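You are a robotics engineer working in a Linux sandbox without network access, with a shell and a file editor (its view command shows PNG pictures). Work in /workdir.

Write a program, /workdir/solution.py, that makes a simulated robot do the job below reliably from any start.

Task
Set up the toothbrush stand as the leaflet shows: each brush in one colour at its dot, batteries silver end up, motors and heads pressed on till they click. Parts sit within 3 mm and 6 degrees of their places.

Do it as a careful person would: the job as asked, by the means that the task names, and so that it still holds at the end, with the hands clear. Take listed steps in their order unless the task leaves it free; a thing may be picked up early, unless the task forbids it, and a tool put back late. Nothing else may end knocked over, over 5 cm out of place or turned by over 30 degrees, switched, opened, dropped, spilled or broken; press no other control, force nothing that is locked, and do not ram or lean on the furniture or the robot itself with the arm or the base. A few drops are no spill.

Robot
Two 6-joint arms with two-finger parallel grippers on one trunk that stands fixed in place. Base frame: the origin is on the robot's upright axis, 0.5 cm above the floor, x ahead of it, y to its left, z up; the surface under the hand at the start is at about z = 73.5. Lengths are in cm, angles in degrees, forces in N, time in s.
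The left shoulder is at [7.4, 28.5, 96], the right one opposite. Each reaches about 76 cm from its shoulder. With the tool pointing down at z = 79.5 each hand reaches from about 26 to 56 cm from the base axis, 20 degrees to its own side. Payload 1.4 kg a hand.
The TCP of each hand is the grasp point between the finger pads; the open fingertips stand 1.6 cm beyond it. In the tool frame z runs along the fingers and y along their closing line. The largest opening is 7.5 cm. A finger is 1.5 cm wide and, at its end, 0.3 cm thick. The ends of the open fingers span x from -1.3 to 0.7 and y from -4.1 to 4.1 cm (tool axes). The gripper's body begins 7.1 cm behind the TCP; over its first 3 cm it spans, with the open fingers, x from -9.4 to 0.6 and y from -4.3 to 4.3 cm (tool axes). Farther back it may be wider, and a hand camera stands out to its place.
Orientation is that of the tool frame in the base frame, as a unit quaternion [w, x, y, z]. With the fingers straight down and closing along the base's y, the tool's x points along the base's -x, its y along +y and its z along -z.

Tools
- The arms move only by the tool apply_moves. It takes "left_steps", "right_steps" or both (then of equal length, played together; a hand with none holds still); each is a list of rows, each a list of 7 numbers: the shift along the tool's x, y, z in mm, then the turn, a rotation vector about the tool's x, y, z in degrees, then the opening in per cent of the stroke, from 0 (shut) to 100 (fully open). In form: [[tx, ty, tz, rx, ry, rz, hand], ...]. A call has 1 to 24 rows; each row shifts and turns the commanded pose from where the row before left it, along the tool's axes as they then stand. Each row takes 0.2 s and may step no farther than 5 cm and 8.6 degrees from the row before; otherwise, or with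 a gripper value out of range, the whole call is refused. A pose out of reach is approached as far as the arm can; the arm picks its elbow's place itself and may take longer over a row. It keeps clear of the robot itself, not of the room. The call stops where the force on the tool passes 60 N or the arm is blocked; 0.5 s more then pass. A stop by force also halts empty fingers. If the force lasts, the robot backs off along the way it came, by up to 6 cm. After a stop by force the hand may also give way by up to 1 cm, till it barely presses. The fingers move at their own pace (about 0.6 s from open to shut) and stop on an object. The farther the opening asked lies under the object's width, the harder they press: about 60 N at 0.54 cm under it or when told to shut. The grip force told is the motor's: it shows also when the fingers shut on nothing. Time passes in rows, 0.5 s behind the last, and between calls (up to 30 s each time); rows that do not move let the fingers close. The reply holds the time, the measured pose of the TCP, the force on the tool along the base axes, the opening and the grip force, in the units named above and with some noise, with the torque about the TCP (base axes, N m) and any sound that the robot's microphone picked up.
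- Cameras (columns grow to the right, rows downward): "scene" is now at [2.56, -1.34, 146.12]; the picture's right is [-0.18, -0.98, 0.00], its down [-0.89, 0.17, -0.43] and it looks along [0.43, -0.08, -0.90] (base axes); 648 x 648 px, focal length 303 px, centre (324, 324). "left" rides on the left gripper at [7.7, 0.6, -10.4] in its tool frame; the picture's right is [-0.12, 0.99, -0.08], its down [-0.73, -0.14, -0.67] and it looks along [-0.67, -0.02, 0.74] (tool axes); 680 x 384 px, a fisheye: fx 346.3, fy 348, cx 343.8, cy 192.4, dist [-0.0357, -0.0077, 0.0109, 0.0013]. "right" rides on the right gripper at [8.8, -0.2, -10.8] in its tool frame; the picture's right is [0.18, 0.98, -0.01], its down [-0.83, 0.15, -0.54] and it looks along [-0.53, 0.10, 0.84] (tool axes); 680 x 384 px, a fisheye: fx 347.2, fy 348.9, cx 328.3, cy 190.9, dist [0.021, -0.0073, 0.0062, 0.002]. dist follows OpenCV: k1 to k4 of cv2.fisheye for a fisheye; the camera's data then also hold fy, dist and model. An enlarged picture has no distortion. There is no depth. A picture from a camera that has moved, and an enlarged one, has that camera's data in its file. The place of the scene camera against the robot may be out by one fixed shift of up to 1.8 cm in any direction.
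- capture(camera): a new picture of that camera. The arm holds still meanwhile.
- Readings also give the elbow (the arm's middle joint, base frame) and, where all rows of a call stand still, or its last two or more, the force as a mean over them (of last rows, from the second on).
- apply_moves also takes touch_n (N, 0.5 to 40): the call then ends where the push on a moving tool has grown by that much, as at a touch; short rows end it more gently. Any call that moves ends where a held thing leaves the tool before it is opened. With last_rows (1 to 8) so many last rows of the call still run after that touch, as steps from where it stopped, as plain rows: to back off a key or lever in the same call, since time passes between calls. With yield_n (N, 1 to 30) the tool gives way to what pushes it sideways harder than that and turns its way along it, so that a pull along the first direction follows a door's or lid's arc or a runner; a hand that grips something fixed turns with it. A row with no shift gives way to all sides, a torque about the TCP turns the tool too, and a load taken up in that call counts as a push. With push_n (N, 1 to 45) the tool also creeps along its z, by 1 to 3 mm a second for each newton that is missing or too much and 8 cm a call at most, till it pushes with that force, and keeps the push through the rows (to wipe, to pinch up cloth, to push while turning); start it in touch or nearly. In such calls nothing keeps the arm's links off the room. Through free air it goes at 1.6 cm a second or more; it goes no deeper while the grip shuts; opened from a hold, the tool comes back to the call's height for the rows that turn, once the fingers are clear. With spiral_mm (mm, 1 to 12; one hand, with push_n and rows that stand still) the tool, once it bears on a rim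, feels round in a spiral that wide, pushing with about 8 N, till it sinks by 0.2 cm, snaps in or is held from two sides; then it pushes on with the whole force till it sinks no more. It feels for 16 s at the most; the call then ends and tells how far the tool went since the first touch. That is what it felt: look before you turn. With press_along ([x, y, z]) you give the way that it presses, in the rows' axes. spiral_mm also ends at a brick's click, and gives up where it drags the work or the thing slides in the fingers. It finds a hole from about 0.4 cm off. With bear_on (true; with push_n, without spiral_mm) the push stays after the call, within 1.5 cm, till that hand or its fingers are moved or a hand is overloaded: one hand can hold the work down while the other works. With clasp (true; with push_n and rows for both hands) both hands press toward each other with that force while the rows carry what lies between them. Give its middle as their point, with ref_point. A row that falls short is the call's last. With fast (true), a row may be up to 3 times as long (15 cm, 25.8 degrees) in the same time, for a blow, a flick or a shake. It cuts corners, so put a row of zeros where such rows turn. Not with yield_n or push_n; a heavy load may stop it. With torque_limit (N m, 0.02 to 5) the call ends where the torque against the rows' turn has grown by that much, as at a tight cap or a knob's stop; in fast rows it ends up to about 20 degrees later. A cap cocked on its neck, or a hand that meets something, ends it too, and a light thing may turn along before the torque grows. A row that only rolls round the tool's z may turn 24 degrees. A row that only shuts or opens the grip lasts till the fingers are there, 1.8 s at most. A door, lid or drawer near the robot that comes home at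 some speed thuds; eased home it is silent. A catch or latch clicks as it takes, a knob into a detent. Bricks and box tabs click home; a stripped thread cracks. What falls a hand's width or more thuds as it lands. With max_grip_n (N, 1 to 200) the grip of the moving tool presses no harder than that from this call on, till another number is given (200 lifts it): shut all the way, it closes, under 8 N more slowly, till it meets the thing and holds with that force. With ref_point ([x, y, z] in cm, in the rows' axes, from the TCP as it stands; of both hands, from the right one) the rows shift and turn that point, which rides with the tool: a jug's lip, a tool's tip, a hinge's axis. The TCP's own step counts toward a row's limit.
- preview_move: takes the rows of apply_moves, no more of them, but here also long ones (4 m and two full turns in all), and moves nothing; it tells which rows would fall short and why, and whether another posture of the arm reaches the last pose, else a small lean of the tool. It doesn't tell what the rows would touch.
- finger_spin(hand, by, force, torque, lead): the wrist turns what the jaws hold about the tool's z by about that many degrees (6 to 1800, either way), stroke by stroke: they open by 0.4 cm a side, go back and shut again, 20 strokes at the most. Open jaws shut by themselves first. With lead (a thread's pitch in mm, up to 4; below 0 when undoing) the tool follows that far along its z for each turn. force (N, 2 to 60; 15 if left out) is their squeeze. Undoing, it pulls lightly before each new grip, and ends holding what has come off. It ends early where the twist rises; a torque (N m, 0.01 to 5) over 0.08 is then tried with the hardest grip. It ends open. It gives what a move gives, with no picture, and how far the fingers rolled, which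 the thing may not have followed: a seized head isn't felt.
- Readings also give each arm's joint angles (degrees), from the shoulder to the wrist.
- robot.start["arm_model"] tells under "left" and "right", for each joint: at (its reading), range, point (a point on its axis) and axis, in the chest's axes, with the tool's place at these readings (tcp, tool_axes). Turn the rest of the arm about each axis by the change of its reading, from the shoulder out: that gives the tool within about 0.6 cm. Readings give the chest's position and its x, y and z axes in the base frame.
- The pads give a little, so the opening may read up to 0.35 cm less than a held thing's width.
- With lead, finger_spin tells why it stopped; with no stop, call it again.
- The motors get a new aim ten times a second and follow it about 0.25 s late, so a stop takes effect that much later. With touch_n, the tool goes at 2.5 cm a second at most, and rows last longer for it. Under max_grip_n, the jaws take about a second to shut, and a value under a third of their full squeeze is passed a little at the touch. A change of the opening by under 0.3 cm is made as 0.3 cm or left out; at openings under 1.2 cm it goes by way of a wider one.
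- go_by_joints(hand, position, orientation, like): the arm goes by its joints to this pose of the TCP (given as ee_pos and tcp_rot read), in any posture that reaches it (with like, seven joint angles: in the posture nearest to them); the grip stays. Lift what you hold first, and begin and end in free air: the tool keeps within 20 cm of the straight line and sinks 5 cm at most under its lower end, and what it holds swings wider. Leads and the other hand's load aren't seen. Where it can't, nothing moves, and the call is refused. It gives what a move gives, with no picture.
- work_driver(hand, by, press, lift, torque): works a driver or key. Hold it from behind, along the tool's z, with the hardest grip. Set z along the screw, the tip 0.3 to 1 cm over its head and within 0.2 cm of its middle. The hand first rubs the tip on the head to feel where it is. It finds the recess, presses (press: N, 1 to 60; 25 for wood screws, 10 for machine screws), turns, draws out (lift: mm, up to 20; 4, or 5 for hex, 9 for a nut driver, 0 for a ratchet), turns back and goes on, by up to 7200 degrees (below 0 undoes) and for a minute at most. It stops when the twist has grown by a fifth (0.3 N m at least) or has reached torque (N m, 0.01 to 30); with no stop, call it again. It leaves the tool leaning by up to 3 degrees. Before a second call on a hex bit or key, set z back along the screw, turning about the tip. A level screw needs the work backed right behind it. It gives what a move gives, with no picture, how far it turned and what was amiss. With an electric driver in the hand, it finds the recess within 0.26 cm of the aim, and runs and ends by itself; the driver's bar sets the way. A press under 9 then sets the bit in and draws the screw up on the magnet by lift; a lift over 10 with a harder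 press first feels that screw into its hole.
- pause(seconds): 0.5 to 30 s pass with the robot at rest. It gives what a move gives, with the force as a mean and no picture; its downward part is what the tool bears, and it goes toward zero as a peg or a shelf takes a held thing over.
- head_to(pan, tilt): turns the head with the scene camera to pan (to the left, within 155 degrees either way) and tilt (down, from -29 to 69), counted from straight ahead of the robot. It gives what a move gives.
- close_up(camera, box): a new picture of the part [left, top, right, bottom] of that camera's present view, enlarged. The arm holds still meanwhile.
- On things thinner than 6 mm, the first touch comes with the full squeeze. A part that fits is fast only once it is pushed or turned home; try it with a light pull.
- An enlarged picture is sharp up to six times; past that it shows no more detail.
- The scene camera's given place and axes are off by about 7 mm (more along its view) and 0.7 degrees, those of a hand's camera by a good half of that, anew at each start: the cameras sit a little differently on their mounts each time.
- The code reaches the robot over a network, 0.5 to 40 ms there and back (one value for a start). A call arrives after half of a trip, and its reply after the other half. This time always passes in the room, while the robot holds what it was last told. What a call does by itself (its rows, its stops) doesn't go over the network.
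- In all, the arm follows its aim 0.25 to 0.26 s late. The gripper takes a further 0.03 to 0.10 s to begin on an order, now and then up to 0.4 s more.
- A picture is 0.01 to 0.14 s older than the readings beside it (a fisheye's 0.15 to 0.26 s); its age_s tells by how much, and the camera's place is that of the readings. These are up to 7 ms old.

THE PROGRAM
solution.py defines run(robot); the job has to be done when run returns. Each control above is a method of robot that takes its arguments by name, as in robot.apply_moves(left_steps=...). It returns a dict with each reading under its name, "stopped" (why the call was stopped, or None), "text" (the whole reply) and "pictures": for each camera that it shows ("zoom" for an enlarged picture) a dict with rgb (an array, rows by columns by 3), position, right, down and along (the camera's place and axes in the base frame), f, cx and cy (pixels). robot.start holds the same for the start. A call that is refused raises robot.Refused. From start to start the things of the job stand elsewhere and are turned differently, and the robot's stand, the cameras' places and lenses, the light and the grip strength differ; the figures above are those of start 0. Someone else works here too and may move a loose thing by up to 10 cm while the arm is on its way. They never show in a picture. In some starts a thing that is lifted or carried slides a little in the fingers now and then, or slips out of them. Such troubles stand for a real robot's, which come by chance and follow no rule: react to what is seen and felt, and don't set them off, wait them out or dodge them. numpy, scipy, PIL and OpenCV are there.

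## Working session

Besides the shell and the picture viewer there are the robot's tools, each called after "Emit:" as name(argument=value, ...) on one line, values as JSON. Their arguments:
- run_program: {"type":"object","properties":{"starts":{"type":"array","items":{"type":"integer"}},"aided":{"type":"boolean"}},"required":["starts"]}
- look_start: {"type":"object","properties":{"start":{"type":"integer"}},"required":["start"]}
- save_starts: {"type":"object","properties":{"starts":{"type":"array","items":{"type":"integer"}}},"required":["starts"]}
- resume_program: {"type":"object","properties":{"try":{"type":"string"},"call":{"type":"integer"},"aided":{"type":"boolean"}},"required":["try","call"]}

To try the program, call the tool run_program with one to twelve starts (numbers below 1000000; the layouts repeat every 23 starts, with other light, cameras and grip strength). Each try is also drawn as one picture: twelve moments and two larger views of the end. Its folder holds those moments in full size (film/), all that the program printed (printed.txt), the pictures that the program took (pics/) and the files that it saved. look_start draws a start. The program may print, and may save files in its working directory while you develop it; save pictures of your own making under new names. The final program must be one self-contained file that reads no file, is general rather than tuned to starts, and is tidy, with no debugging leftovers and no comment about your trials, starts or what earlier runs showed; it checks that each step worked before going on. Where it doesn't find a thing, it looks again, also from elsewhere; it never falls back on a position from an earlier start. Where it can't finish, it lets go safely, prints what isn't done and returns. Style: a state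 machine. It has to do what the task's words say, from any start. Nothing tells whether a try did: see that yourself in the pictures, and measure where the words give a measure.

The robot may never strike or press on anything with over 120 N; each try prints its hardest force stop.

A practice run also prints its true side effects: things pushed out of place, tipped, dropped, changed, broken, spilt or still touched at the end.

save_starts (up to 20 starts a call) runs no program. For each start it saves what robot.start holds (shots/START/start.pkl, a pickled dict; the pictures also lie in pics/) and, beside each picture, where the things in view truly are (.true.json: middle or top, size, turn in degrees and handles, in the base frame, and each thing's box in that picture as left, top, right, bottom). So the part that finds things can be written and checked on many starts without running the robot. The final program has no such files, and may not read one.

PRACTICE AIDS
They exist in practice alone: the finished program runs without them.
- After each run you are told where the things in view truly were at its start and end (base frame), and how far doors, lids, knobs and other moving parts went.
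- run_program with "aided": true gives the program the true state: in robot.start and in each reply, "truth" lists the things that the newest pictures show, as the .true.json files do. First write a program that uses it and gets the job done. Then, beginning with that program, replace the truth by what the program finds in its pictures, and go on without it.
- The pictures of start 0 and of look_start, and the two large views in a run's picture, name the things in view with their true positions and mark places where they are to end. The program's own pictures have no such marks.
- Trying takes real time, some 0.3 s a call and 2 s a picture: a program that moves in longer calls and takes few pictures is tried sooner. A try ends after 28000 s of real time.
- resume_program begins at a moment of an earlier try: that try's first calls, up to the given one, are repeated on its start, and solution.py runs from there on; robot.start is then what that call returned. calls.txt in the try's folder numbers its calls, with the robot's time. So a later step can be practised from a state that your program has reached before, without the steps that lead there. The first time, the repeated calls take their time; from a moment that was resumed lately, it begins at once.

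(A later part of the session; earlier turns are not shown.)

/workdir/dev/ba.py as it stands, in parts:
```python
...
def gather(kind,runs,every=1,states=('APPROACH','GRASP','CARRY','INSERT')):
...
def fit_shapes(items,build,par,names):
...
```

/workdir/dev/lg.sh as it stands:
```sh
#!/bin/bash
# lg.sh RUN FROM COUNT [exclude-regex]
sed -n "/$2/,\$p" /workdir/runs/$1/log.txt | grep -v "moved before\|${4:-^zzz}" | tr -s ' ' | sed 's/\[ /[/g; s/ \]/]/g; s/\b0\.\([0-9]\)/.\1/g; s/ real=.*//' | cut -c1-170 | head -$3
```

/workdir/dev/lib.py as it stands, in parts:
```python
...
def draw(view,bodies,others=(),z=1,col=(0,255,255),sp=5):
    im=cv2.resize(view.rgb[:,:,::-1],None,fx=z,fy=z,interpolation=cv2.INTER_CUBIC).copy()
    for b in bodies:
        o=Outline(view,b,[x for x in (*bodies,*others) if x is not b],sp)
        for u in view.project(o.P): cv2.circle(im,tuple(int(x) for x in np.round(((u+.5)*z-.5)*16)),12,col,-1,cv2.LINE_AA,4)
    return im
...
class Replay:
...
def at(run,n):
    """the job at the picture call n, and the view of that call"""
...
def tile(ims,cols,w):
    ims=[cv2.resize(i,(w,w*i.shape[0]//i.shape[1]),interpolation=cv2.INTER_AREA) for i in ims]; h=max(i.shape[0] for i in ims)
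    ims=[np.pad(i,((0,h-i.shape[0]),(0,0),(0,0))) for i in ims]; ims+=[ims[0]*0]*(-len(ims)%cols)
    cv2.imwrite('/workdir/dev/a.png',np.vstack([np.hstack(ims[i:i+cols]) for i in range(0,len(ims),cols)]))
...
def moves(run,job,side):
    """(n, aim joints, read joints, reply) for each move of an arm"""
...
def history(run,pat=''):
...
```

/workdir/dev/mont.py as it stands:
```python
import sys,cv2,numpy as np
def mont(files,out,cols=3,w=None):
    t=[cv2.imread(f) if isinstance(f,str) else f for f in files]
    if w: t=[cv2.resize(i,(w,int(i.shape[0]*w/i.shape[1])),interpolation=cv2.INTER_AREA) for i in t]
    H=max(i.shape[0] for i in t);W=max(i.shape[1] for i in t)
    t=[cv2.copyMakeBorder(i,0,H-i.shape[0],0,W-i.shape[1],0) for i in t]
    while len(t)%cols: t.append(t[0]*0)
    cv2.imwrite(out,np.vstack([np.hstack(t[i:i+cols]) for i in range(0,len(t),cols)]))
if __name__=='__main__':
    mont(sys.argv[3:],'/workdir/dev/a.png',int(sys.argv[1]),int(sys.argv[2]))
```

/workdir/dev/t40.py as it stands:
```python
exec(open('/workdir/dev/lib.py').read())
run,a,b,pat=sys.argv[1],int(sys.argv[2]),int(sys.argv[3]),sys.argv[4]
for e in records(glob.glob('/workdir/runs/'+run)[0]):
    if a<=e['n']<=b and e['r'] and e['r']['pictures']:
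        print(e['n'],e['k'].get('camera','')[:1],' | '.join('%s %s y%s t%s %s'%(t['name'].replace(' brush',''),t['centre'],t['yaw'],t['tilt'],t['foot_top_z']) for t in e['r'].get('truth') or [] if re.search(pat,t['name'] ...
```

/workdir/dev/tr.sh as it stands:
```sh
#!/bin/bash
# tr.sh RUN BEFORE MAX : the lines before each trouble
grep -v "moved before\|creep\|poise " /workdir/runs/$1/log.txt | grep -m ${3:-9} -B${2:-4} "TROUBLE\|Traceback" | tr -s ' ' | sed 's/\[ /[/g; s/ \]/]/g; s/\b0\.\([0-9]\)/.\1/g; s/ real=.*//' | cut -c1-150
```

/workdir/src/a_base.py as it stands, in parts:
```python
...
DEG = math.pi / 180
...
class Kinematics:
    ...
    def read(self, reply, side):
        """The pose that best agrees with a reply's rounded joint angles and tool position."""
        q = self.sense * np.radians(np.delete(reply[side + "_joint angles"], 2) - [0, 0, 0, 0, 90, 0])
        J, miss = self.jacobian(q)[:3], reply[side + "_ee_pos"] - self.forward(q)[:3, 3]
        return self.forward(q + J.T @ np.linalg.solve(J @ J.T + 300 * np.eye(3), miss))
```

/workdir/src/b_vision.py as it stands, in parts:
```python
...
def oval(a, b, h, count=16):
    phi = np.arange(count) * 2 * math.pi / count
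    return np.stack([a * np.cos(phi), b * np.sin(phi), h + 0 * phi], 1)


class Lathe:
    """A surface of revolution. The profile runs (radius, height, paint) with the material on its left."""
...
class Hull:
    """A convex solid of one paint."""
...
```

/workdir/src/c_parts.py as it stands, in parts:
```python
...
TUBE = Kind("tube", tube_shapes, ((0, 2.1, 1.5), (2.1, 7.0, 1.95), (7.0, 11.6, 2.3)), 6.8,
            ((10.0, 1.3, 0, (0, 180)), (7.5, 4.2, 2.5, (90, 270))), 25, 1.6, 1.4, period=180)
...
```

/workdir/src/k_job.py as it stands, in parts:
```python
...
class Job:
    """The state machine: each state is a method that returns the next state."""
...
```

View /workdir/dev/a.png

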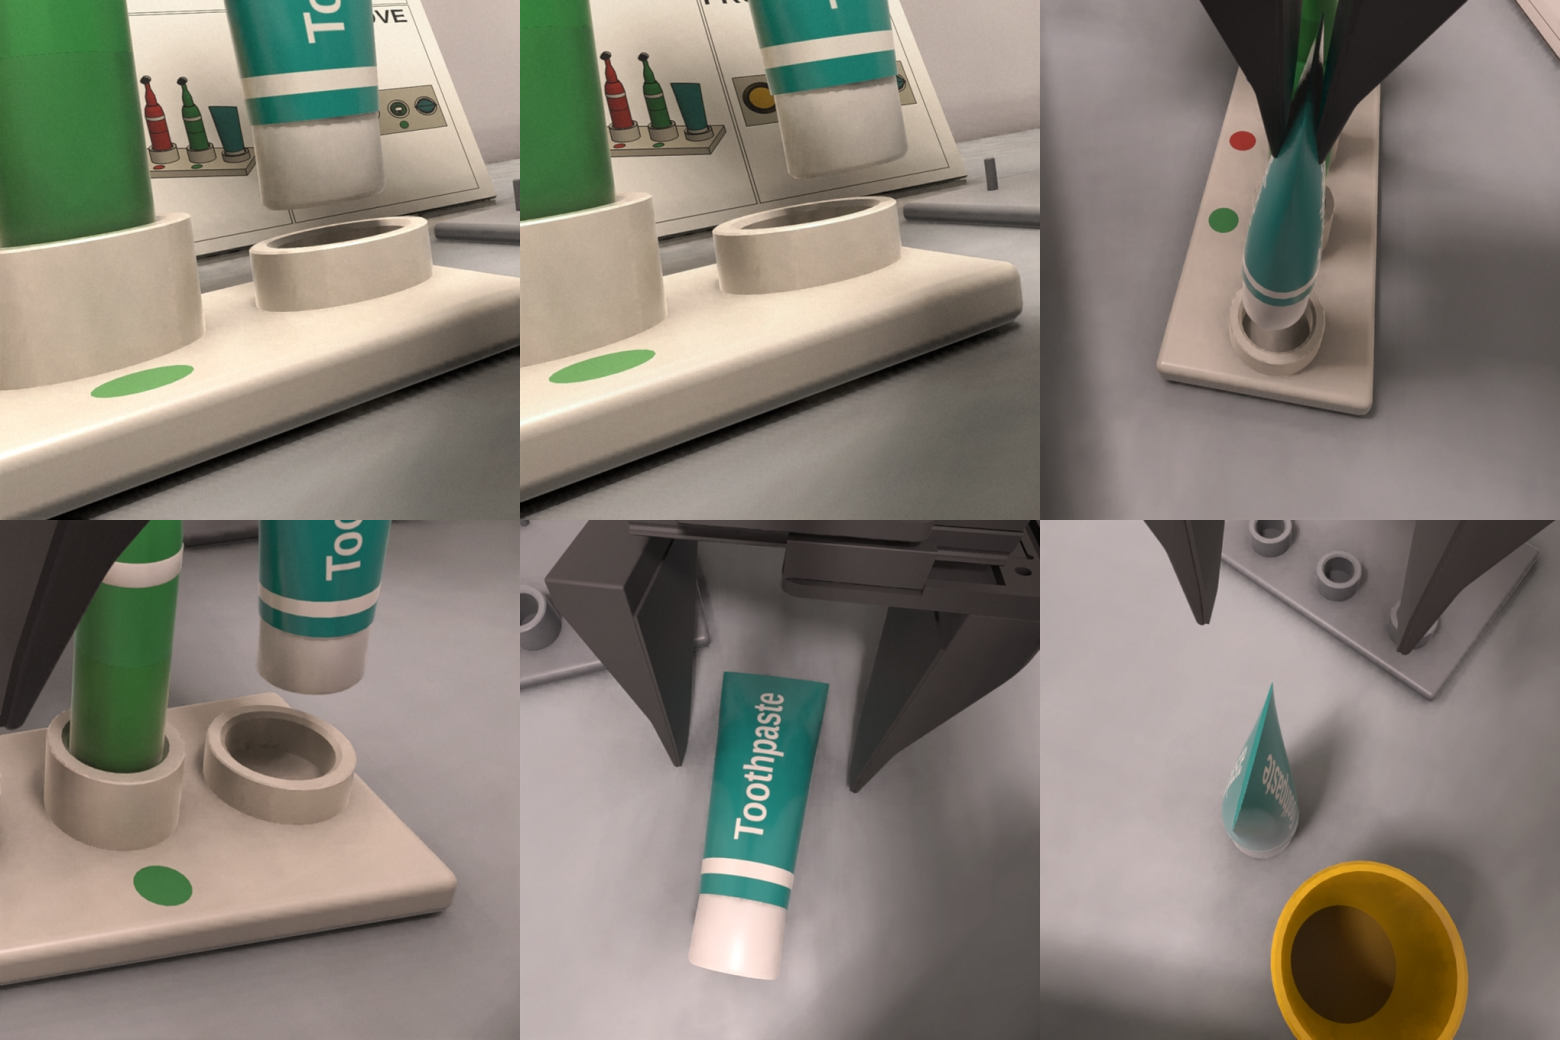

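```bash
cd /workdir && cat > dev/t41.py <<'E'
exec(open('/workdir/dev/ba.py').read())
items=gather(TUBE,['019_*'],states=('APPROACH','GRASP'))
for n in (1346,):
    job,v=at('019_start0',n); p=job.leg.part
last={}
def hull(pts,c):
    if 'h' in last and np.abs(last['h'].pts-pts).max()<2e-5:
        h=copy.copy(last['h']); h.pts=pts; return h
    last['h']=Hull(pts,c); return last['h']
def build(p,c):
    return [hull(np.vstack([oval(p['a0'],p['b0'],p['h3'],24),oval(p['a1'],p['b1'],6,24),oval(p['a2'],p['b2'],9,24),oval(p['a3'],p['b3'],p['L'],24)]),c),
      Lathe([(0,0,'white'),(p['rc']-.12,0,'white'),(p['rc'],.15,'white'),(p['rd'],p['h1'],c),(p['r1'],p['h1'],c),(p['r2'],p['h2'],'white'),(p['r3'],p['h3'],c),(1.3,p['h3']+.1,c)])]
par=dict(a0=1.66,b0=1.55,a1=1.92,b1=1.25,a2=2.15,b2=.7,a3=2.33,b3=.08,rc=1.5,rd=1.5,h1=2.09,r1=1.58,h2=2.73,r2=1.59,h3=3.25,r3=1.6,L=11.6)
for i in range(3): fit_shapes(items,build,par,[k for k in par if k!='L'])
tile([draw(v,[p],o,1) for v,p,o,_ in items[::max(1,len(items)//6)]][:6],3,500)
E
python3 dev/t41.py
```

```text
22 med res 0.41 a0=1.629(0.003) b0=1.583(0.003) a1=1.861(0.004) b1=1.257(0.003) a2=2.118(0.004) b2=0.697(0.006) a3=2.331(0.004) b3=0.090(0.009) rc=1.515(0.003) rd=1.503(0.004) h1=2.110(0.004) r1=1.572(0.003) h2=2.768(0.005) r2=1.600(0.002) h3=3.265(0.005) r3=1.596(0.003)
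22 med res 0.41 a0=1.627(0.003) b0=1.585(0.003) a1=1.976(0.104) b1=1.254(0.004) a2=2.192(0.006) b2=0.682(0.007) a3=2.322(0.005) b3=0.082(0.008) rc=1.512(0.003) rd=1.504(0.004) h1=2.110(0.004) r1=1.569(0.003) h2=2.769(0.005) r2=1.598(0.002) h3=3.265(0.005) r3=1.596(0.003)
22 med res 0.34 a0=1.633(0.003) b0=1.585(0.003) a1=1.868(0.003) b1=1.256(0.003) a2=2.119(0.004) b2=0.667(0.008) a3=2.329(0.004) b3=0.071(0.008) rc=1.513(0.003) rd=1.505(0.004) h1=2.112(0.004) r1=1.570(0.003) h2=2.770(0.005) r2=1.600(0.002) h3=3.268(0.005) r3=1.598(0.003)
```

View /workdir/dev/a.png

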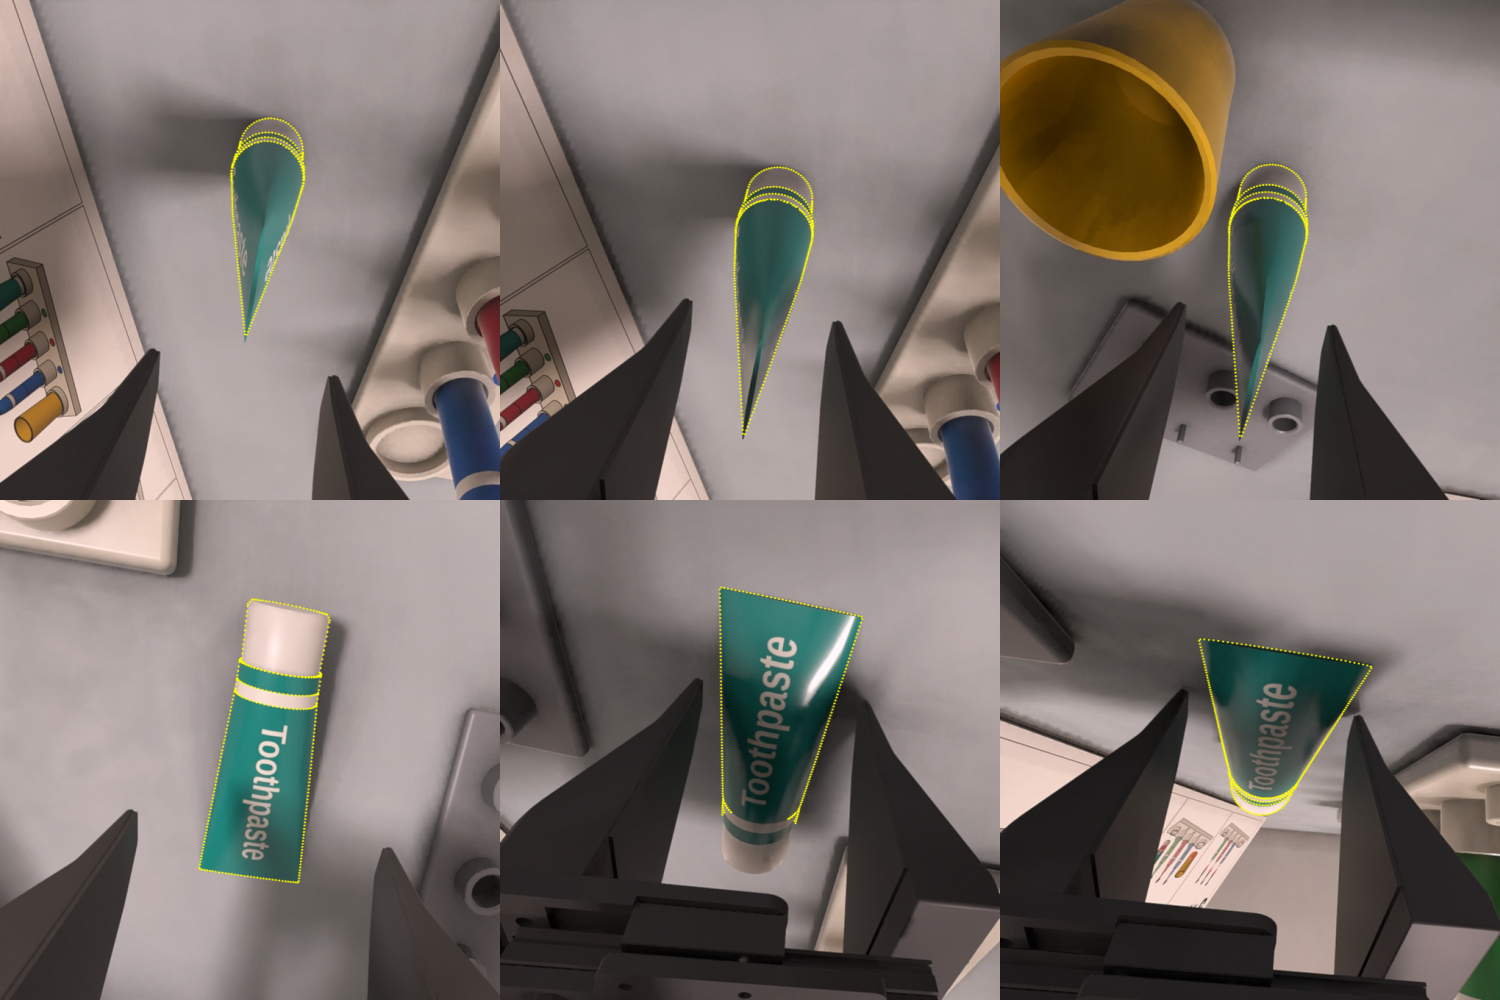

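```bash
cd /workdir && dev/tr.sh 019_start0 5 2; dev/tr.sh 019_start6 5 4; python3 - <<'E'
exec(open('/workdir/dev/lib.py').read())
history('019_start0','battery')
print()
history('019_start6','blue brush motor')
E
```

```text
[278] leg battery right cost 1.51 g 10.00 .70 0 [37. -2.23 79.86]
[278] == APPROACH battery t=418
[283] loose battery .82 .84 [.08 -.23 -.09 .18 .19 .26]
[283] == GRASP battery t=431
[286] loose battery .00 .00 [0. 0. 0. 0. 0. 0.]
[286] TROUBLE the battery isn't where it was
--
[769] held blue motor .88 [-.03 -.03 -0. .03 -.03 .01]
[770] stand left 969 1578 [-.27 -.19 .18 .19 -.32 .16]
[770] base [-.02 0. -.05] 64 320
[770] watched .96 [-.01 .04 .1 .12 -.46 .07]
[770] seen at [1.44 -.52 1.42]
[771] TROUBLE the blue motor doesn't go in
[341] check battery .87 [-0. -.04 .01 .16 -.18 -.06] False
[341] == CHOOSE battery t=498
[341] leg blue motor left cost 8.65 g -45.00 1.10 0 [45.21 5.78 81.41]
[341] == APPROACH blue motor t=498
[346] loose blue motor .00 .05 [3.31 -.11 .22 .16 -1.35 1.85]
[346] TROUBLE the blue motor isn't where it was
--
[571] grasp miss [-.22 .15 -.61] gap 3.69
[574] stand right 1056 1410 [.01 .06 -.06 .18 .05 .11]
[574] base [-.02 -.01 .03] 376 417
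[574] grasp miss [-.2 .05 -.62] gap 3.69
[576] closed 1.96 .49 50.60
[576] TROUBLE the fingers didn't get the green motor
--
[602] grasp miss [-.62 -1.06 1.33] gap 3.69
[608] stand right 712 1312 [-.02 .02 -.06 -.17 .11 -.32]
[608] base [-.01 .01 -.01] 71 419
[608] grasp miss [-.06 -.02 -.02] gap 3.69
[610] closed .00 .49 39.20
[610] TROUBLE the fingers didn't get the green motor
--
[628] grasp miss [-.34 .17 -.95] gap 3.69
[631] stand right 882 1503 [-.02 0. .03 .04 .03 .04]
[631] base [.01 -.01 -.06] 80 419
[631] grasp miss [-.33 .15 -.92] gap 3.69
[633] closed .00 .49 44.50
[633] TROUBLE the fingers didn't get the green motor
0 battery [38.3, -50.2, 76.0] -131.0 0 [73.5, 78.5]
0 battery [18.4, -17.0, 76.0] 155.0 0 [73.5, 78.5]
0 battery [47.4, -22.7, 76.0] 65.0 0 [73.5, 78.5]
202 battery [38.1, -50.1, 78.6] -131.0 1 [76.1, 81.1]
203 battery [31.8, -12.4, 87.9] -121.0 0 [85.4, 90.4]
209 battery [32.1, -11.9, 85.6] -121.0 1 [83.0, 88.1]
226 battery [31.7, -12.1, 84.3] -121.0 1 [81.8, 86.9]
229 battery [31.7, -12.2, 82.3] -121.0 0 [79.8, 84.8]
229 battery [18.4, -17.0, 76.0] 155.0 0 [73.5, 78.5]
229 battery [47.4, -22.7, 76.0] 65.0 0 [73.5, 78.5]
231 battery [31.8, -12.1, 81.0] -123.0 0 [78.5, 83.5]
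243 battery [18.4, -17.2, 76.0] 156.0 0 [73.5, 78.5]
244 battery [19.6, -17.0, 78.9] 156.0 1 [76.4, 81.4]
245 battery [32.9, -11.3, 89.9] -90.0 7 [87.3, 92.5]
246 battery [34.5, -7.1, 88.1] -64.0 1 [85.6, 90.7]
252 battery [34.5, -6.8, 85.6] -63.0 1 [83.0, 88.1]
252 battery [47.4, -22.7, 76.0] 65.0 0 [73.5, 78.5]
253 battery [31.8, -12.1, 81.0] -123.0 0 [78.5, 83.5]
259 battery [34.6, -7.0, 85.7] -63.0 1 [83.2, 88.2]
270 battery [34.4, -7.3, 84.2] -63.0 2 [81.7, 86.7]
273 battery [34.4, -7.2, 82.5] -64.0 1 [80.0, 85.0]
275 battery [34.4, -7.2, 81.0] -64.0 0 [78.5, 83.5]
305 battery [47.3, -22.8, 78.4] 66.0 1 [75.9, 81.0]
306 battery [37.1, -2.3, 87.8] 90.0 0 [85.3, 90.3]
307 battery [31.8, -12.1, 81.0] -123.0 0 [78.5, 83.5]
312 battery [37.5, -2.0, 85.5] 90.0 1 [83.0, 88.1]
315 battery [37.3, -1.9, 85.5] 90.0 1 [83.0, 88.1]
334 battery [37.1, -2.2, 84.4] 90.0 1 [81.8, 86.9]
335 battery [34.4, -7.2, 81.0] -64.0 0 [78.5, 83.5]
337 battery [37.2, -2.2, 82.3] 90.0 0 [79.8, 84.8]
339 battery [37.2, -2.2, 81.0] 89.0 0 [78.5, 83.5]
340 battery [31.8, -12.1, 81.0] -123.0 0 [78.5, 83.5]
376 battery [37.4, -2.2, 81.0] 89.0 2 [78.5, 83.5]
411 battery [37.2, -2.3, 81.0] 90.0 3 [78.4, 83.5]
437 battery [37.2, -2.0, 81.0] 89.0 2 [78.4, 83.5]
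438 battery [34.4, -7.2, 81.0] -64.0 0 [78.5, 83.5]
488 battery [37.6, -2.3, 81.0] 88.0 6 [78.4, 83.6]
492 battery [37.0, -2.1, 81.0] 87.0 2 [78.5, 83.5]
493 battery [31.8, -12.1, 81.0] -123.0 0 [78.5, 83.5]
1003 battery [37.4, -2.0, 81.0] 84.0 3 [78.5, 83.6]
1006 battery [37.2, -2.2, 81.0] 84.0 1 [78.4, 83.5]
1053 battery [34.8, -7.0, 81.0] -63.0 3 [78.5, 83.6]
1055 battery [34.6, -7.2, 81.0] -63.0 1 [78.5, 83.5]
1102 battery [32.0, -12.1, 81.0] -125.0 2 [78.5, 83.6]
1172 battery [32.0, -11.9, 81.0] -127.0 3 [78.5, 83.6]
1265 battery [31.8, -12.1, 81.0] -132.0 2 [78.5, 83.5]

0 blue brush motor [60.2, 25.5, 74.8] -174.0 90 [73.4, 76.2]
345 blue brush motor [63.8, 17.7, 74.8] 95.0 90 [73.1, 76.6]
365 blue brush motor [63.8, 17.4, 74.8] 93.0 90 [73.1, 76.6]
366 blue brush motor [63.3, 17.6, 76.2] 98.0 89 [74.4, 78.0]
367 blue brush motor [44.7, 5.0, 91.2] -116.0 2 [87.4, 94.9]
368 blue brush motor [45.2, 4.9, 88.7] -116.0 1 [85.0, 92.4]
374 blue brush motor [45.3, 5.2, 86.8] -116.0 1 [83.1, 90.5]
375 blue brush motor [45.3, 5.3, 86.5] -116.0 1 [82.8, 90.3]
376 blue brush motor [45.2, 5.4, 86.3] -116.0 2 [82.5, 90.0]
382 blue brush motor [45.3, 5.2, 86.6] -116.0 1 [82.9, 90.3]
384 blue brush motor [45.3, 5.2, 86.8] -116.0 1 [83.0, 90.5]
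387 blue brush motor [45.0, 5.2, 85.7] -116.0 1 [81.9, 89.4]
390 blue brush motor [45.2, 5.2, 85.3] -116.0 1 [81.6, 89.0]
418 blue brush motor [45.0, 5.2, 85.3] -114.0 0 [81.6, 89.0]
700 blue brush motor [45.2, 5.2, 85.2] -113.0 1 [81.5, 88.9]
709 blue brush motor [45.6, 4.7, 85.2] -114.0 4 [81.4, 89.1]
711 blue brush motor [45.3, 4.9, 85.2] -114.0 3 [81.4, 89.0]
714 blue brush motor [45.1, 5.0, 85.2] -114.0 1 [81.4, 88.9]
717 blue brush motor [45.1, 5.2, 85.2] -114.0 0 [81.5, 88.9]
```

```bash
cd /workdir && dev/lg.sh 019_start0 "leg blue motor" 75 "stand \|creep\|base" | cut -c1-100; grep "leg" runs/019_start0/log.txt | sed -n '8,20p' | cut -c1-100
```

```text
[342] leg blue motor right cost 8.37 g -45.00 1.10 0 [37. -2.23 81.34]
[342] == APPROACH blue motor t=506
[346] loose blue motor .85 .96 [-.04 .26 .09 -.14 .14 2.18]
[346] == GRASP blue motor t=519
[348] poise 1 [3, 4] [.07 -.05] .17 fold 79.49
[349] loose blue motor .67 .93 [-.08 -.16 .12 -.26 .26 .1]
[349] grasp miss [.2 .01 -.15] gap 5.87
[351] closed 2.58 2.67 59.80
[352] == CARRY blue motor t=528
[357] watch 2 .62 .93 32.00
[358] held blue motor .92 [-.08 -.03 .16 -.05 -.14 -.06]
[359] watched .98 [.1 .21 -.04 -.44 -.18 .01]
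[359] == ALIGN blue motor t=541
[364] poise 4 [3, 4] [.02 .01] .82 fold 72.09
[365] held blue motor .93 [-.01 .03 0. -.1 .05 -.08]
[366] watched .98 [.11 .25 -.05 -.4 -.27 -.01]
[366] poised [.01 -.06] .77 tilt [-.26 -.86]
[367] poise 1 [3, 4] [.03 .02] .73 fold 72.09
[368] held blue motor .90 [-0. -.02 -.03 -.01 .05 -.02]
[369] watched .98 [.11 .24 -.08 -.34 -.29 -.01]
[369] poised [.03 .1] .67 tilt [-.23 -1.21]
[372] poise 3 [3, 4] [.01 .01] .70 fold 72.11
[373] held blue motor .91 [.02 -.05 .01 .13 -.12 .1]
[374] watched .96 [.11 .24 -.05 -.49 -.32 -.01]
[374] poised [.03 -.04] .77 tilt [-.35 -.96]
[374] == INSERT blue motor t=554
[375] dipped [.04 -.06 -.05]
[376] dipped [.25 -.09 -.04]
[377] held blue motor .92 [-.05 .03 .01 -.03 .03 -.02]
[378] watched .94 [-.22 .31 -.05 -.35 -.38 0.]
[378] seen at [.21 -.05 .08]
[379] == ALIGN blue motor t=561
[388] poise 7 [3, 4] [.13 -.14] 1.27 fold 72.16
[389] held blue motor .85 [.03 .02 -.02 -.16 .01 -.15]
[390] watched .97 [.07 .28 -.06 -.43 -.41 -.01]
[390] poised [.07 -.15] 1.11 tilt [-1.17 -.26]
[398] poise 7 [3, 4] [.1 -.1] 1.09 fold 72.14
[399] held blue motor .87 [-0. .04 .03 -.11 .03 -.09]
[400] watched .96 [.04 .26 -.06 -.3 -.57 -.01]
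[400] poised [.09 -.11] 1.11 tilt [-1.21 -.25]
[408] poise 7 [3, 4] [.14 -.12] 1.13 fold 72.14
[409] held blue motor .84 [-.01 -.04 -.02 .29 -.12 .27]
[410] watched .97 [-.01 .2 -.02 -.67 -.52 -.02]
[410] poised [.13 -.02] 1.12 tilt [-1.49 -.79]
[418] poise 7 [3, 4] [.05 -.04] 1.12 fold 72.15
[419] held blue motor .86 [.01 .01 .02 -.23 .11 -.23]
[420] watched .97 [0. .2 -.07 -.44 -.6 -.01]
[420] poised [.06 -.12] 1.11 tilt [-1.14 -.3]
[428] poise 7 [3, 4] [.06 -.1] 1.10 fold 72.13
[429] held blue motor .86 [0. 0. .01 -.06 .05 -.06]
[430] watched .96 [-.01 .21 -.06 -.33 -.71 -.01]
[430] poised [.06 -.11] 1.11 tilt [-1.14 -.2]
[430] == INSERT blue motor t=605
[431] dipped [.31 -.37 -0.]
[432] dipped [.41 -.43 .01]
[433] held blue motor .85 [-.03 -.03 0. .35 -.38 .34]
[434] watched .99 [-.08 .2 -.01 -1.14 -1.04 .01]
[434] seen at [.36 -.29 .12]
[435] == ALIGN blue motor t=613
[444] poise 7 [3, 4] [.17 -.15] 1.15 fold 72.05
[445] held blue motor .86 [-0. .02 .01 -.05 -0. -.04]
[446] watched .98 [-.01 .06 -.03 -.42 -.59 -.02]
[446] poised [.28 -.25] 1.14 tilt [-1.62 -.46]
[454] poise 7 [3, 4] [.19 -.17] 1.13 fold 71.95
[455] held blue motor .86 [-.01 -.01 -.03 -.06 -.02 -.06]
[456] watched .97 [.05 .13 -.01 -.42 -.27 -.01]
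[456] poised [.26 -.24] 1.13 tilt [-1.44 -.58]
[464] poise 7 [3, 4] [.29 -.26] 1.14 fold 71.94
[465] held blue motor .88 [.01 0. .01 .05 .01 .05]
[466] watched .98 [.08 .21 -.04 -.42 -.25 -.01]
[466] poised [.23 -.29] 1.13 tilt [-1.37 -.6]
[474] poise 7 [3, 4] [.26 -.25] 1.12 fold 71.83
[475] held blue motor .86 [.02 .02 .03 -.03 .01 -.02]
[476] watched .96 [.03 .1 -.02 -.48 -.33 -.01]
[476] poised [.23 -.22] 1.13 tilt [-1.24 -.64]
[342] leg blue motor right cost 8.37 g -45.00 1.10 0 [37.   -2.23 81.34]
[773] leg blue motor right cost 1.18 g -45.41 1.10 None [ 24.   -28.    73.63]
[782] leg blue motor right cost 1.64 g 5.00 0.30 0 [37.   -2.23 81.34]
[817] leg red motor left cost 8.35 g -40.00 1.10 None [40.   14.   73.63]
[836] leg red motor left cost 1.40 g 10.00 0.30 1 [34.3  -7.21 81.34]
[883] leg green motor left cost 8.44 g -40.00 1.10 None [40.   14.   73.63]
[909] leg green motor left cost 1.61 g 20.00 0.30 2 [ 31.6  -12.19  81.34]
[956] leg blue head right cost 2.33 g 10.00 0.30 0 [37.   -2.23 86.89]
[960] leg blue head right cost 1.05 g 10.00 0.30 0 [37.   -2.23 86.89]
[1017] leg red head right cost 1.98 g 10.00 0.30 1 [34.3  -7.21 86.89]
[1021] leg red head right cost 0.52 g 10.00 0.30 1 [34.3  -7.21 86.89]
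[1067] leg green head right cost 1.81 g 5.00 0.30 2 [ 31.6  -12.19  86.89]
[1071] leg green head right cost 0.81 g 10.00 0.30 2 [ 31.6  -12.19  86.89]
```

```bash
cd /workdir && dev/lg.sh 019_start6 "check green motor" 75 "creep\|base" | cut -c1-100
```

```text
[558] check green motor .88 [.02 -.02 .13 .53 -.55 -.02] False
[558] == CHOOSE green motor t=812
[558] leg green motor right cost 1.23 g 10.00 1.10 2 [45.45 -5.99 81.54]
[558] == APPROACH green motor t=812
[562] stand right 811 1127 [-.13 -.2 .35 .87 .23 -.14]
[562] == GRASP green motor t=823
[565] poise 2 [3, 4] [.04 -.07] -.75 fold 45.73
[567] stand right 1073 1376 [-.08 .31 -.02 -.04 -.09 .14]
[567] grasp miss [-.16 -.23 -.63] gap 3.69
[569] poise 2 [3, 4] [.03 -.01] -.75 fold 45.74
[571] stand right 1048 1411 [.04 -0. -.02 -.16 -.08 -.14]
[571] grasp miss [-.22 .15 -.61] gap 3.69
[572] poise 1 [3, 4] [.06 -.04] -.70 fold 45.72
[574] stand right 1056 1410 [.01 .06 -.06 .18 .05 .11]
[574] grasp miss [-.2 .05 -.62] gap 3.69
[576] closed 1.96 .49 50.60
[576] TROUBLE the fingers didn't get the green motor
[576] == RECOVER green motor t=839
[579] == CHOOSE green motor t=844
[579] leg green motor right cost 1.71 g 10.00 1.10 2 [45.45 -5.99 81.54]
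[579] == APPROACH green motor t=844
[581] stand right 597 918 [.25 -.27 -0. .03 .05 -.28]
[581] == GRASP green motor t=847
[590] poise 7 [3, 4] [-.73 -.42] 1.32 fold 46.35
[592] stand right 798 1441 [-.04 .07 .06 .37 -.15 .46]
[592] grasp miss [-.28 -.97 1.39] gap 3.69
[600] poise 7 [3, 4] [-.79 -.47] 1.57 fold 46.14
[602] stand right 781 1406 [.01 .06 -.05 .06 -.09 .02]
[602] grasp miss [-.62 -1.06 1.33] gap 3.69
[606] poise 4 [3, 4] [-.07 .06] 1.75 fold 44.94
[608] stand right 712 1312 [-.02 .02 -.06 -.17 .11 -.32]
[608] grasp miss [-.06 -.02 -.02] gap 3.69
[610] closed .00 .49 39.20
[610] TROUBLE the fingers didn't get the green motor
[610] == RECOVER green motor t=879
[613] == CHOOSE green motor t=883
[613] leg green motor right cost 1.77 g 10.00 1.10 2 [45.45 -5.99 81.54]
[613] == APPROACH green motor t=883
[615] stand right 704 1132 [.18 -.1 .37 .22 1. .26]
[615] == GRASP green motor t=887
[623] poise 7 [3, 4] [-.03 -.03] -1.05 fold 47.87
[625] stand right 867 1513 [.06 .12 .05 -.18 .19 -.3]
[625] grasp miss [-.34 .14 -.99] gap 3.69
[626] poise 1 [3, 4] [-.04 .02] -1.12 fold 47.92
[628] stand right 881 1515 [0. -.01 .07 .09 .07 .04]
[628] grasp miss [-.34 .17 -.95] gap 3.69
[629] poise 1 [3, 4] [-.04 -.02] -1.07 fold 47.94
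[631] stand right 882 1503 [-.02 0. .03 .04 .03 .04]
[631] grasp miss [-.33 .15 -.92] gap 3.69
[633] closed .00 .49 44.50
[633] TROUBLE the fingers didn't get the green motor
[633] == RECOVER green motor t=908
[636] == CHOOSE green motor t=912
[636] leg green motor right cost 2.94 g 15.00 1.10 2 [45.45 -5.99 81.54]
[636] == APPROACH green motor t=912
[639] stand right 483 770 [.14 -.35 -.59 1.1 .61 -.34]
[639] == GRASP green motor t=918
[645] poise 5 [3, 4] [.09 .08] .09 fold 47.93
[646] stand right 1033 1285 [-.03 .08 .17 -.13 -.17 .07]
[646] grasp miss [.12 .14 .25] gap 3.69
[648] closed .38 .49 58.10
[648] == PRESS green motor t=929
[649] press 4 [-.01 .07 -.15 -.09 .14 .23] [5.4 3.3 12.8] .38
[650] press 8 [0. .04 -.23 -.14 .19 .3] [2.1 1. 13.3] .38
[651] press 12 [-.06 .05 -.27 -.18 .29 .34] [2. .4 15.2] .38
[652] press 16 [-.11 -.02 -.37 -.36 .4 .33] [1. .8 18.8] .38
[653] press 20 [-.11 -.11 -.44 -.36 .56 .21] [-1.6 -.5 22.5] .38
[654] press 24 [-.29 -.25 -.69 -.58 .91 .18] [1. .7 27.4] .38
[655] press 28 [-.46 -.32 -1.1 -.9 1.45 .21] [-.6 .4 28.2] .38
[656] REPLY None ['heard: snap']
[656] press 32 [-.5 -.34 -1.25 -.98 1.6 .21] [.6 .7 32.3] .38
[656] == RELEASE green motor t=938
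[660] == CHECK green motor t=945
[661] stand right 775 874 [.07 -.15 -.21 .19 .14 -.14]
[661] check green motor .96 [.04 -0. -.07 -.04 .65 .34] True
```

```bash
cd /workdir && python3 dev/t40.py 019_start6 558 661 'green brush motor' | awk '{k=$5$6$7$8$9$10; if(k!=p)print; p=k}'; python3 dev/t40.py 019_start0 373 378 'blue brush (motor|handle)'; cat > dev/t42.py <<'E'
exec(open('/workdir/dev/lib.py').read())
run=glob.glob('/workdir/runs/'+sys.argv[1])[0]; a,b=int(sys.argv[3]),int(sys.argv[4])
job=Job(Replay(run)); p=None
for n,aim,q,r in moves(run,job,sys.argv[2]):
    if a<=n<=b: print(n,'q',np.round(q/DEG,1) if n==a else np.round((q-p)/DEG,2),'strain',np.round((aim-q)/DEG,1),r[sys.argv[2]+'_wrist_force'])
    p=q
E
python3 dev/t42.py 019_start6 right 563 573;  python3 dev/t42.py 019_start0 right 380 388; cd runs; python3 /workdir/dev/mont.py 3 500 019_start6/ov/{574,592,608}.jpg 019_start0/ov/{286,373,390}.jpg
```

```text
558 r green motor [45.3, -6.5, 85.3] y150.0 t0 [81.6, 89.0]
581 r green motor [43.8, -6.8, 85.6] y154.0 t23 [81.4, 89.7]
592 r green motor [43.6, -6.8, 85.5] y153.0 t25 [81.3, 89.7]
602 r green motor [43.4, -7.0, 85.5] y154.0 t26 [81.3, 89.7]
608 r green motor [43.8, -6.8, 85.5] y157.0 t23 [81.4, 89.7]
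615 r green motor [43.9, -6.6, 85.5] y144.0 t22 [81.4, 89.7]
639 r green motor [44.1, -6.4, 85.6] y141.0 t20 [81.4, 89.7]
646 r green motor [45.2, -6.5, 85.3] y140.0 t0 [81.6, 89.0]
661 r green motor [45.3, -6.5, 85.2] y140.0 t0 [81.5, 88.9]
373 r blue handle [37.2, -2.2, 78.7] y72.0 t0 [75.1, 82.3] | blue motor [37.3, -2.1, 86.6] y142.0 t1 [83.0, 90.2]
374 l blue handle [37.2, -2.2, 78.7] y72.0 t0 [75.1, 82.3] | blue motor [37.3, -2.1, 86.6] y142.0 t1 [83.0, 90.2]
377 r blue handle [37.3, -2.2, 78.7] y72.0 t2 [75.1, 82.3] | blue motor [37.4, -2.2, 85.9] y142.0 t1 [82.3, 89.5]
378 l blue handle [37.3, -2.2, 78.7] y72.0 t2 [75.1, 82.3] | blue motor [37.4, -2.2, 85.9] y142.0 t1 [82.3, 89.5]
563 q [31.1 46.7 59.4 65.4  0.  -1.3] strain [ 0.6 -2.   0.8 -1.   0.9  0.7] [7.6, 3.6, 0.7]
564 q [-0.1   0.01  0.17 -0.31 -0.1  -0.09] strain [ 0.  -0.  -0.4  0.2  0.   0.1] [-2.5, -1.4, -1.7]
565 q [-0.14  0.11 -0.2   0.16 -0.63 -0.09] strain [ 0.1  0.  -0.2  0.1 -0.   0. ] [-3.7, -1.8, -1.7]
566 q [ 0.01 -0.16  0.04  0.    0.03  0.01] strain [-0.1 -2.3 -0.3  0.2 -0.1  0. ] [1.7, 0.4, -2.4]
568 q [ 0.12  0.18 -0.16  0.65  0.78  0.06] strain [-0.2 -0.1 -0.1 -0.4 -0.1 -0. ] [0.6, 0.1, 0.0]
569 q [ 0.02 -0.04  0.15 -0.55  0.59 -0.03] strain [-0.1 -0.  -0.3  0.3 -0.2  0. ] [0.5, 0.9, 0.0]
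570 q [-0.11 -0.2   0.11 -0.06 -0.09  0.01] strain [ 0.1 -2.3 -0.4  0.2  0.  -0. ] [1.0, 0.0, -2.8]
572 q [ 0.03  0.23 -0.24  0.15 -0.38  0.06] strain [-0.1 -0.1 -0.1  0.1 -0.2 -0.1] [-1.7, -0.2, -1.2]
573 q [-0.13 -0.24  0.23 -0.13 -0.1  -0.12] strain [ 0.  -2.2 -0.4  0.2 -0.1  0.1] [0.6, 0.5, -2.0]
380 q [ 62.6  45.4  85.7  58.   42.5 -76.4] strain [-0.4  1.3  1.  -1.1 -1.9  0. ] [0.1, 2.0, 4.2]
381 q [-0.01 -0.21  0.15  0.13 -0.11 -0.15] strain [ 0.  -0.  -0.1 -0.2 -1.1  0.1] [0.4, 2.1, 0.4]
382 q [ 0.02 -0.03  0.06 -0.12  0.07  0.11] strain [-0.  -0.1 -0.2 -0.1 -1.2 -0.1] [-0.1, 1.1, 1.8]
383 q [ 0.03 -0.02  0.07 -0.08  0.02 -0.1 ] strain [-0.  -0.1 -0.2 -0.  -1.2 -0. ] [-0.3, 1.7, 1.2]
384 q [-0.02  0.04 -0.11  0.1  -0.02  0.11] strain [ 0.  -0.1 -0.1 -0.1 -1.1 -0.1] [1.2, 1.4, 1.3]
385 q [-0.01  0.01 -0.06  0.14 -0.07 -0.09] strain [ 0.  -0.1 -0.1 -0.3 -1.1 -0. ] [0.2, 1.4, 1.2]
386 q [ 0.02 -0.01  0.02  0.01 -0.    0.03] strain [-0.  -0.1 -0.1 -0.3 -1.  -0.1] [-0.9, -0.7, 1.4]
387 q [0. 0. 0. 0. 0. 0.] strain [ 0.  -0.1 -0.1 -0.3 -0.9 -0.1] [-1.0, -0.3, 1.4]
388 q [ 0.02  0.04 -0.01 -0.03  0.1   0.03] strain [ 0.  -0.1 -0.1 -0.2 -1.  -0.1] [-0.2, 1.6, 2.2]
```

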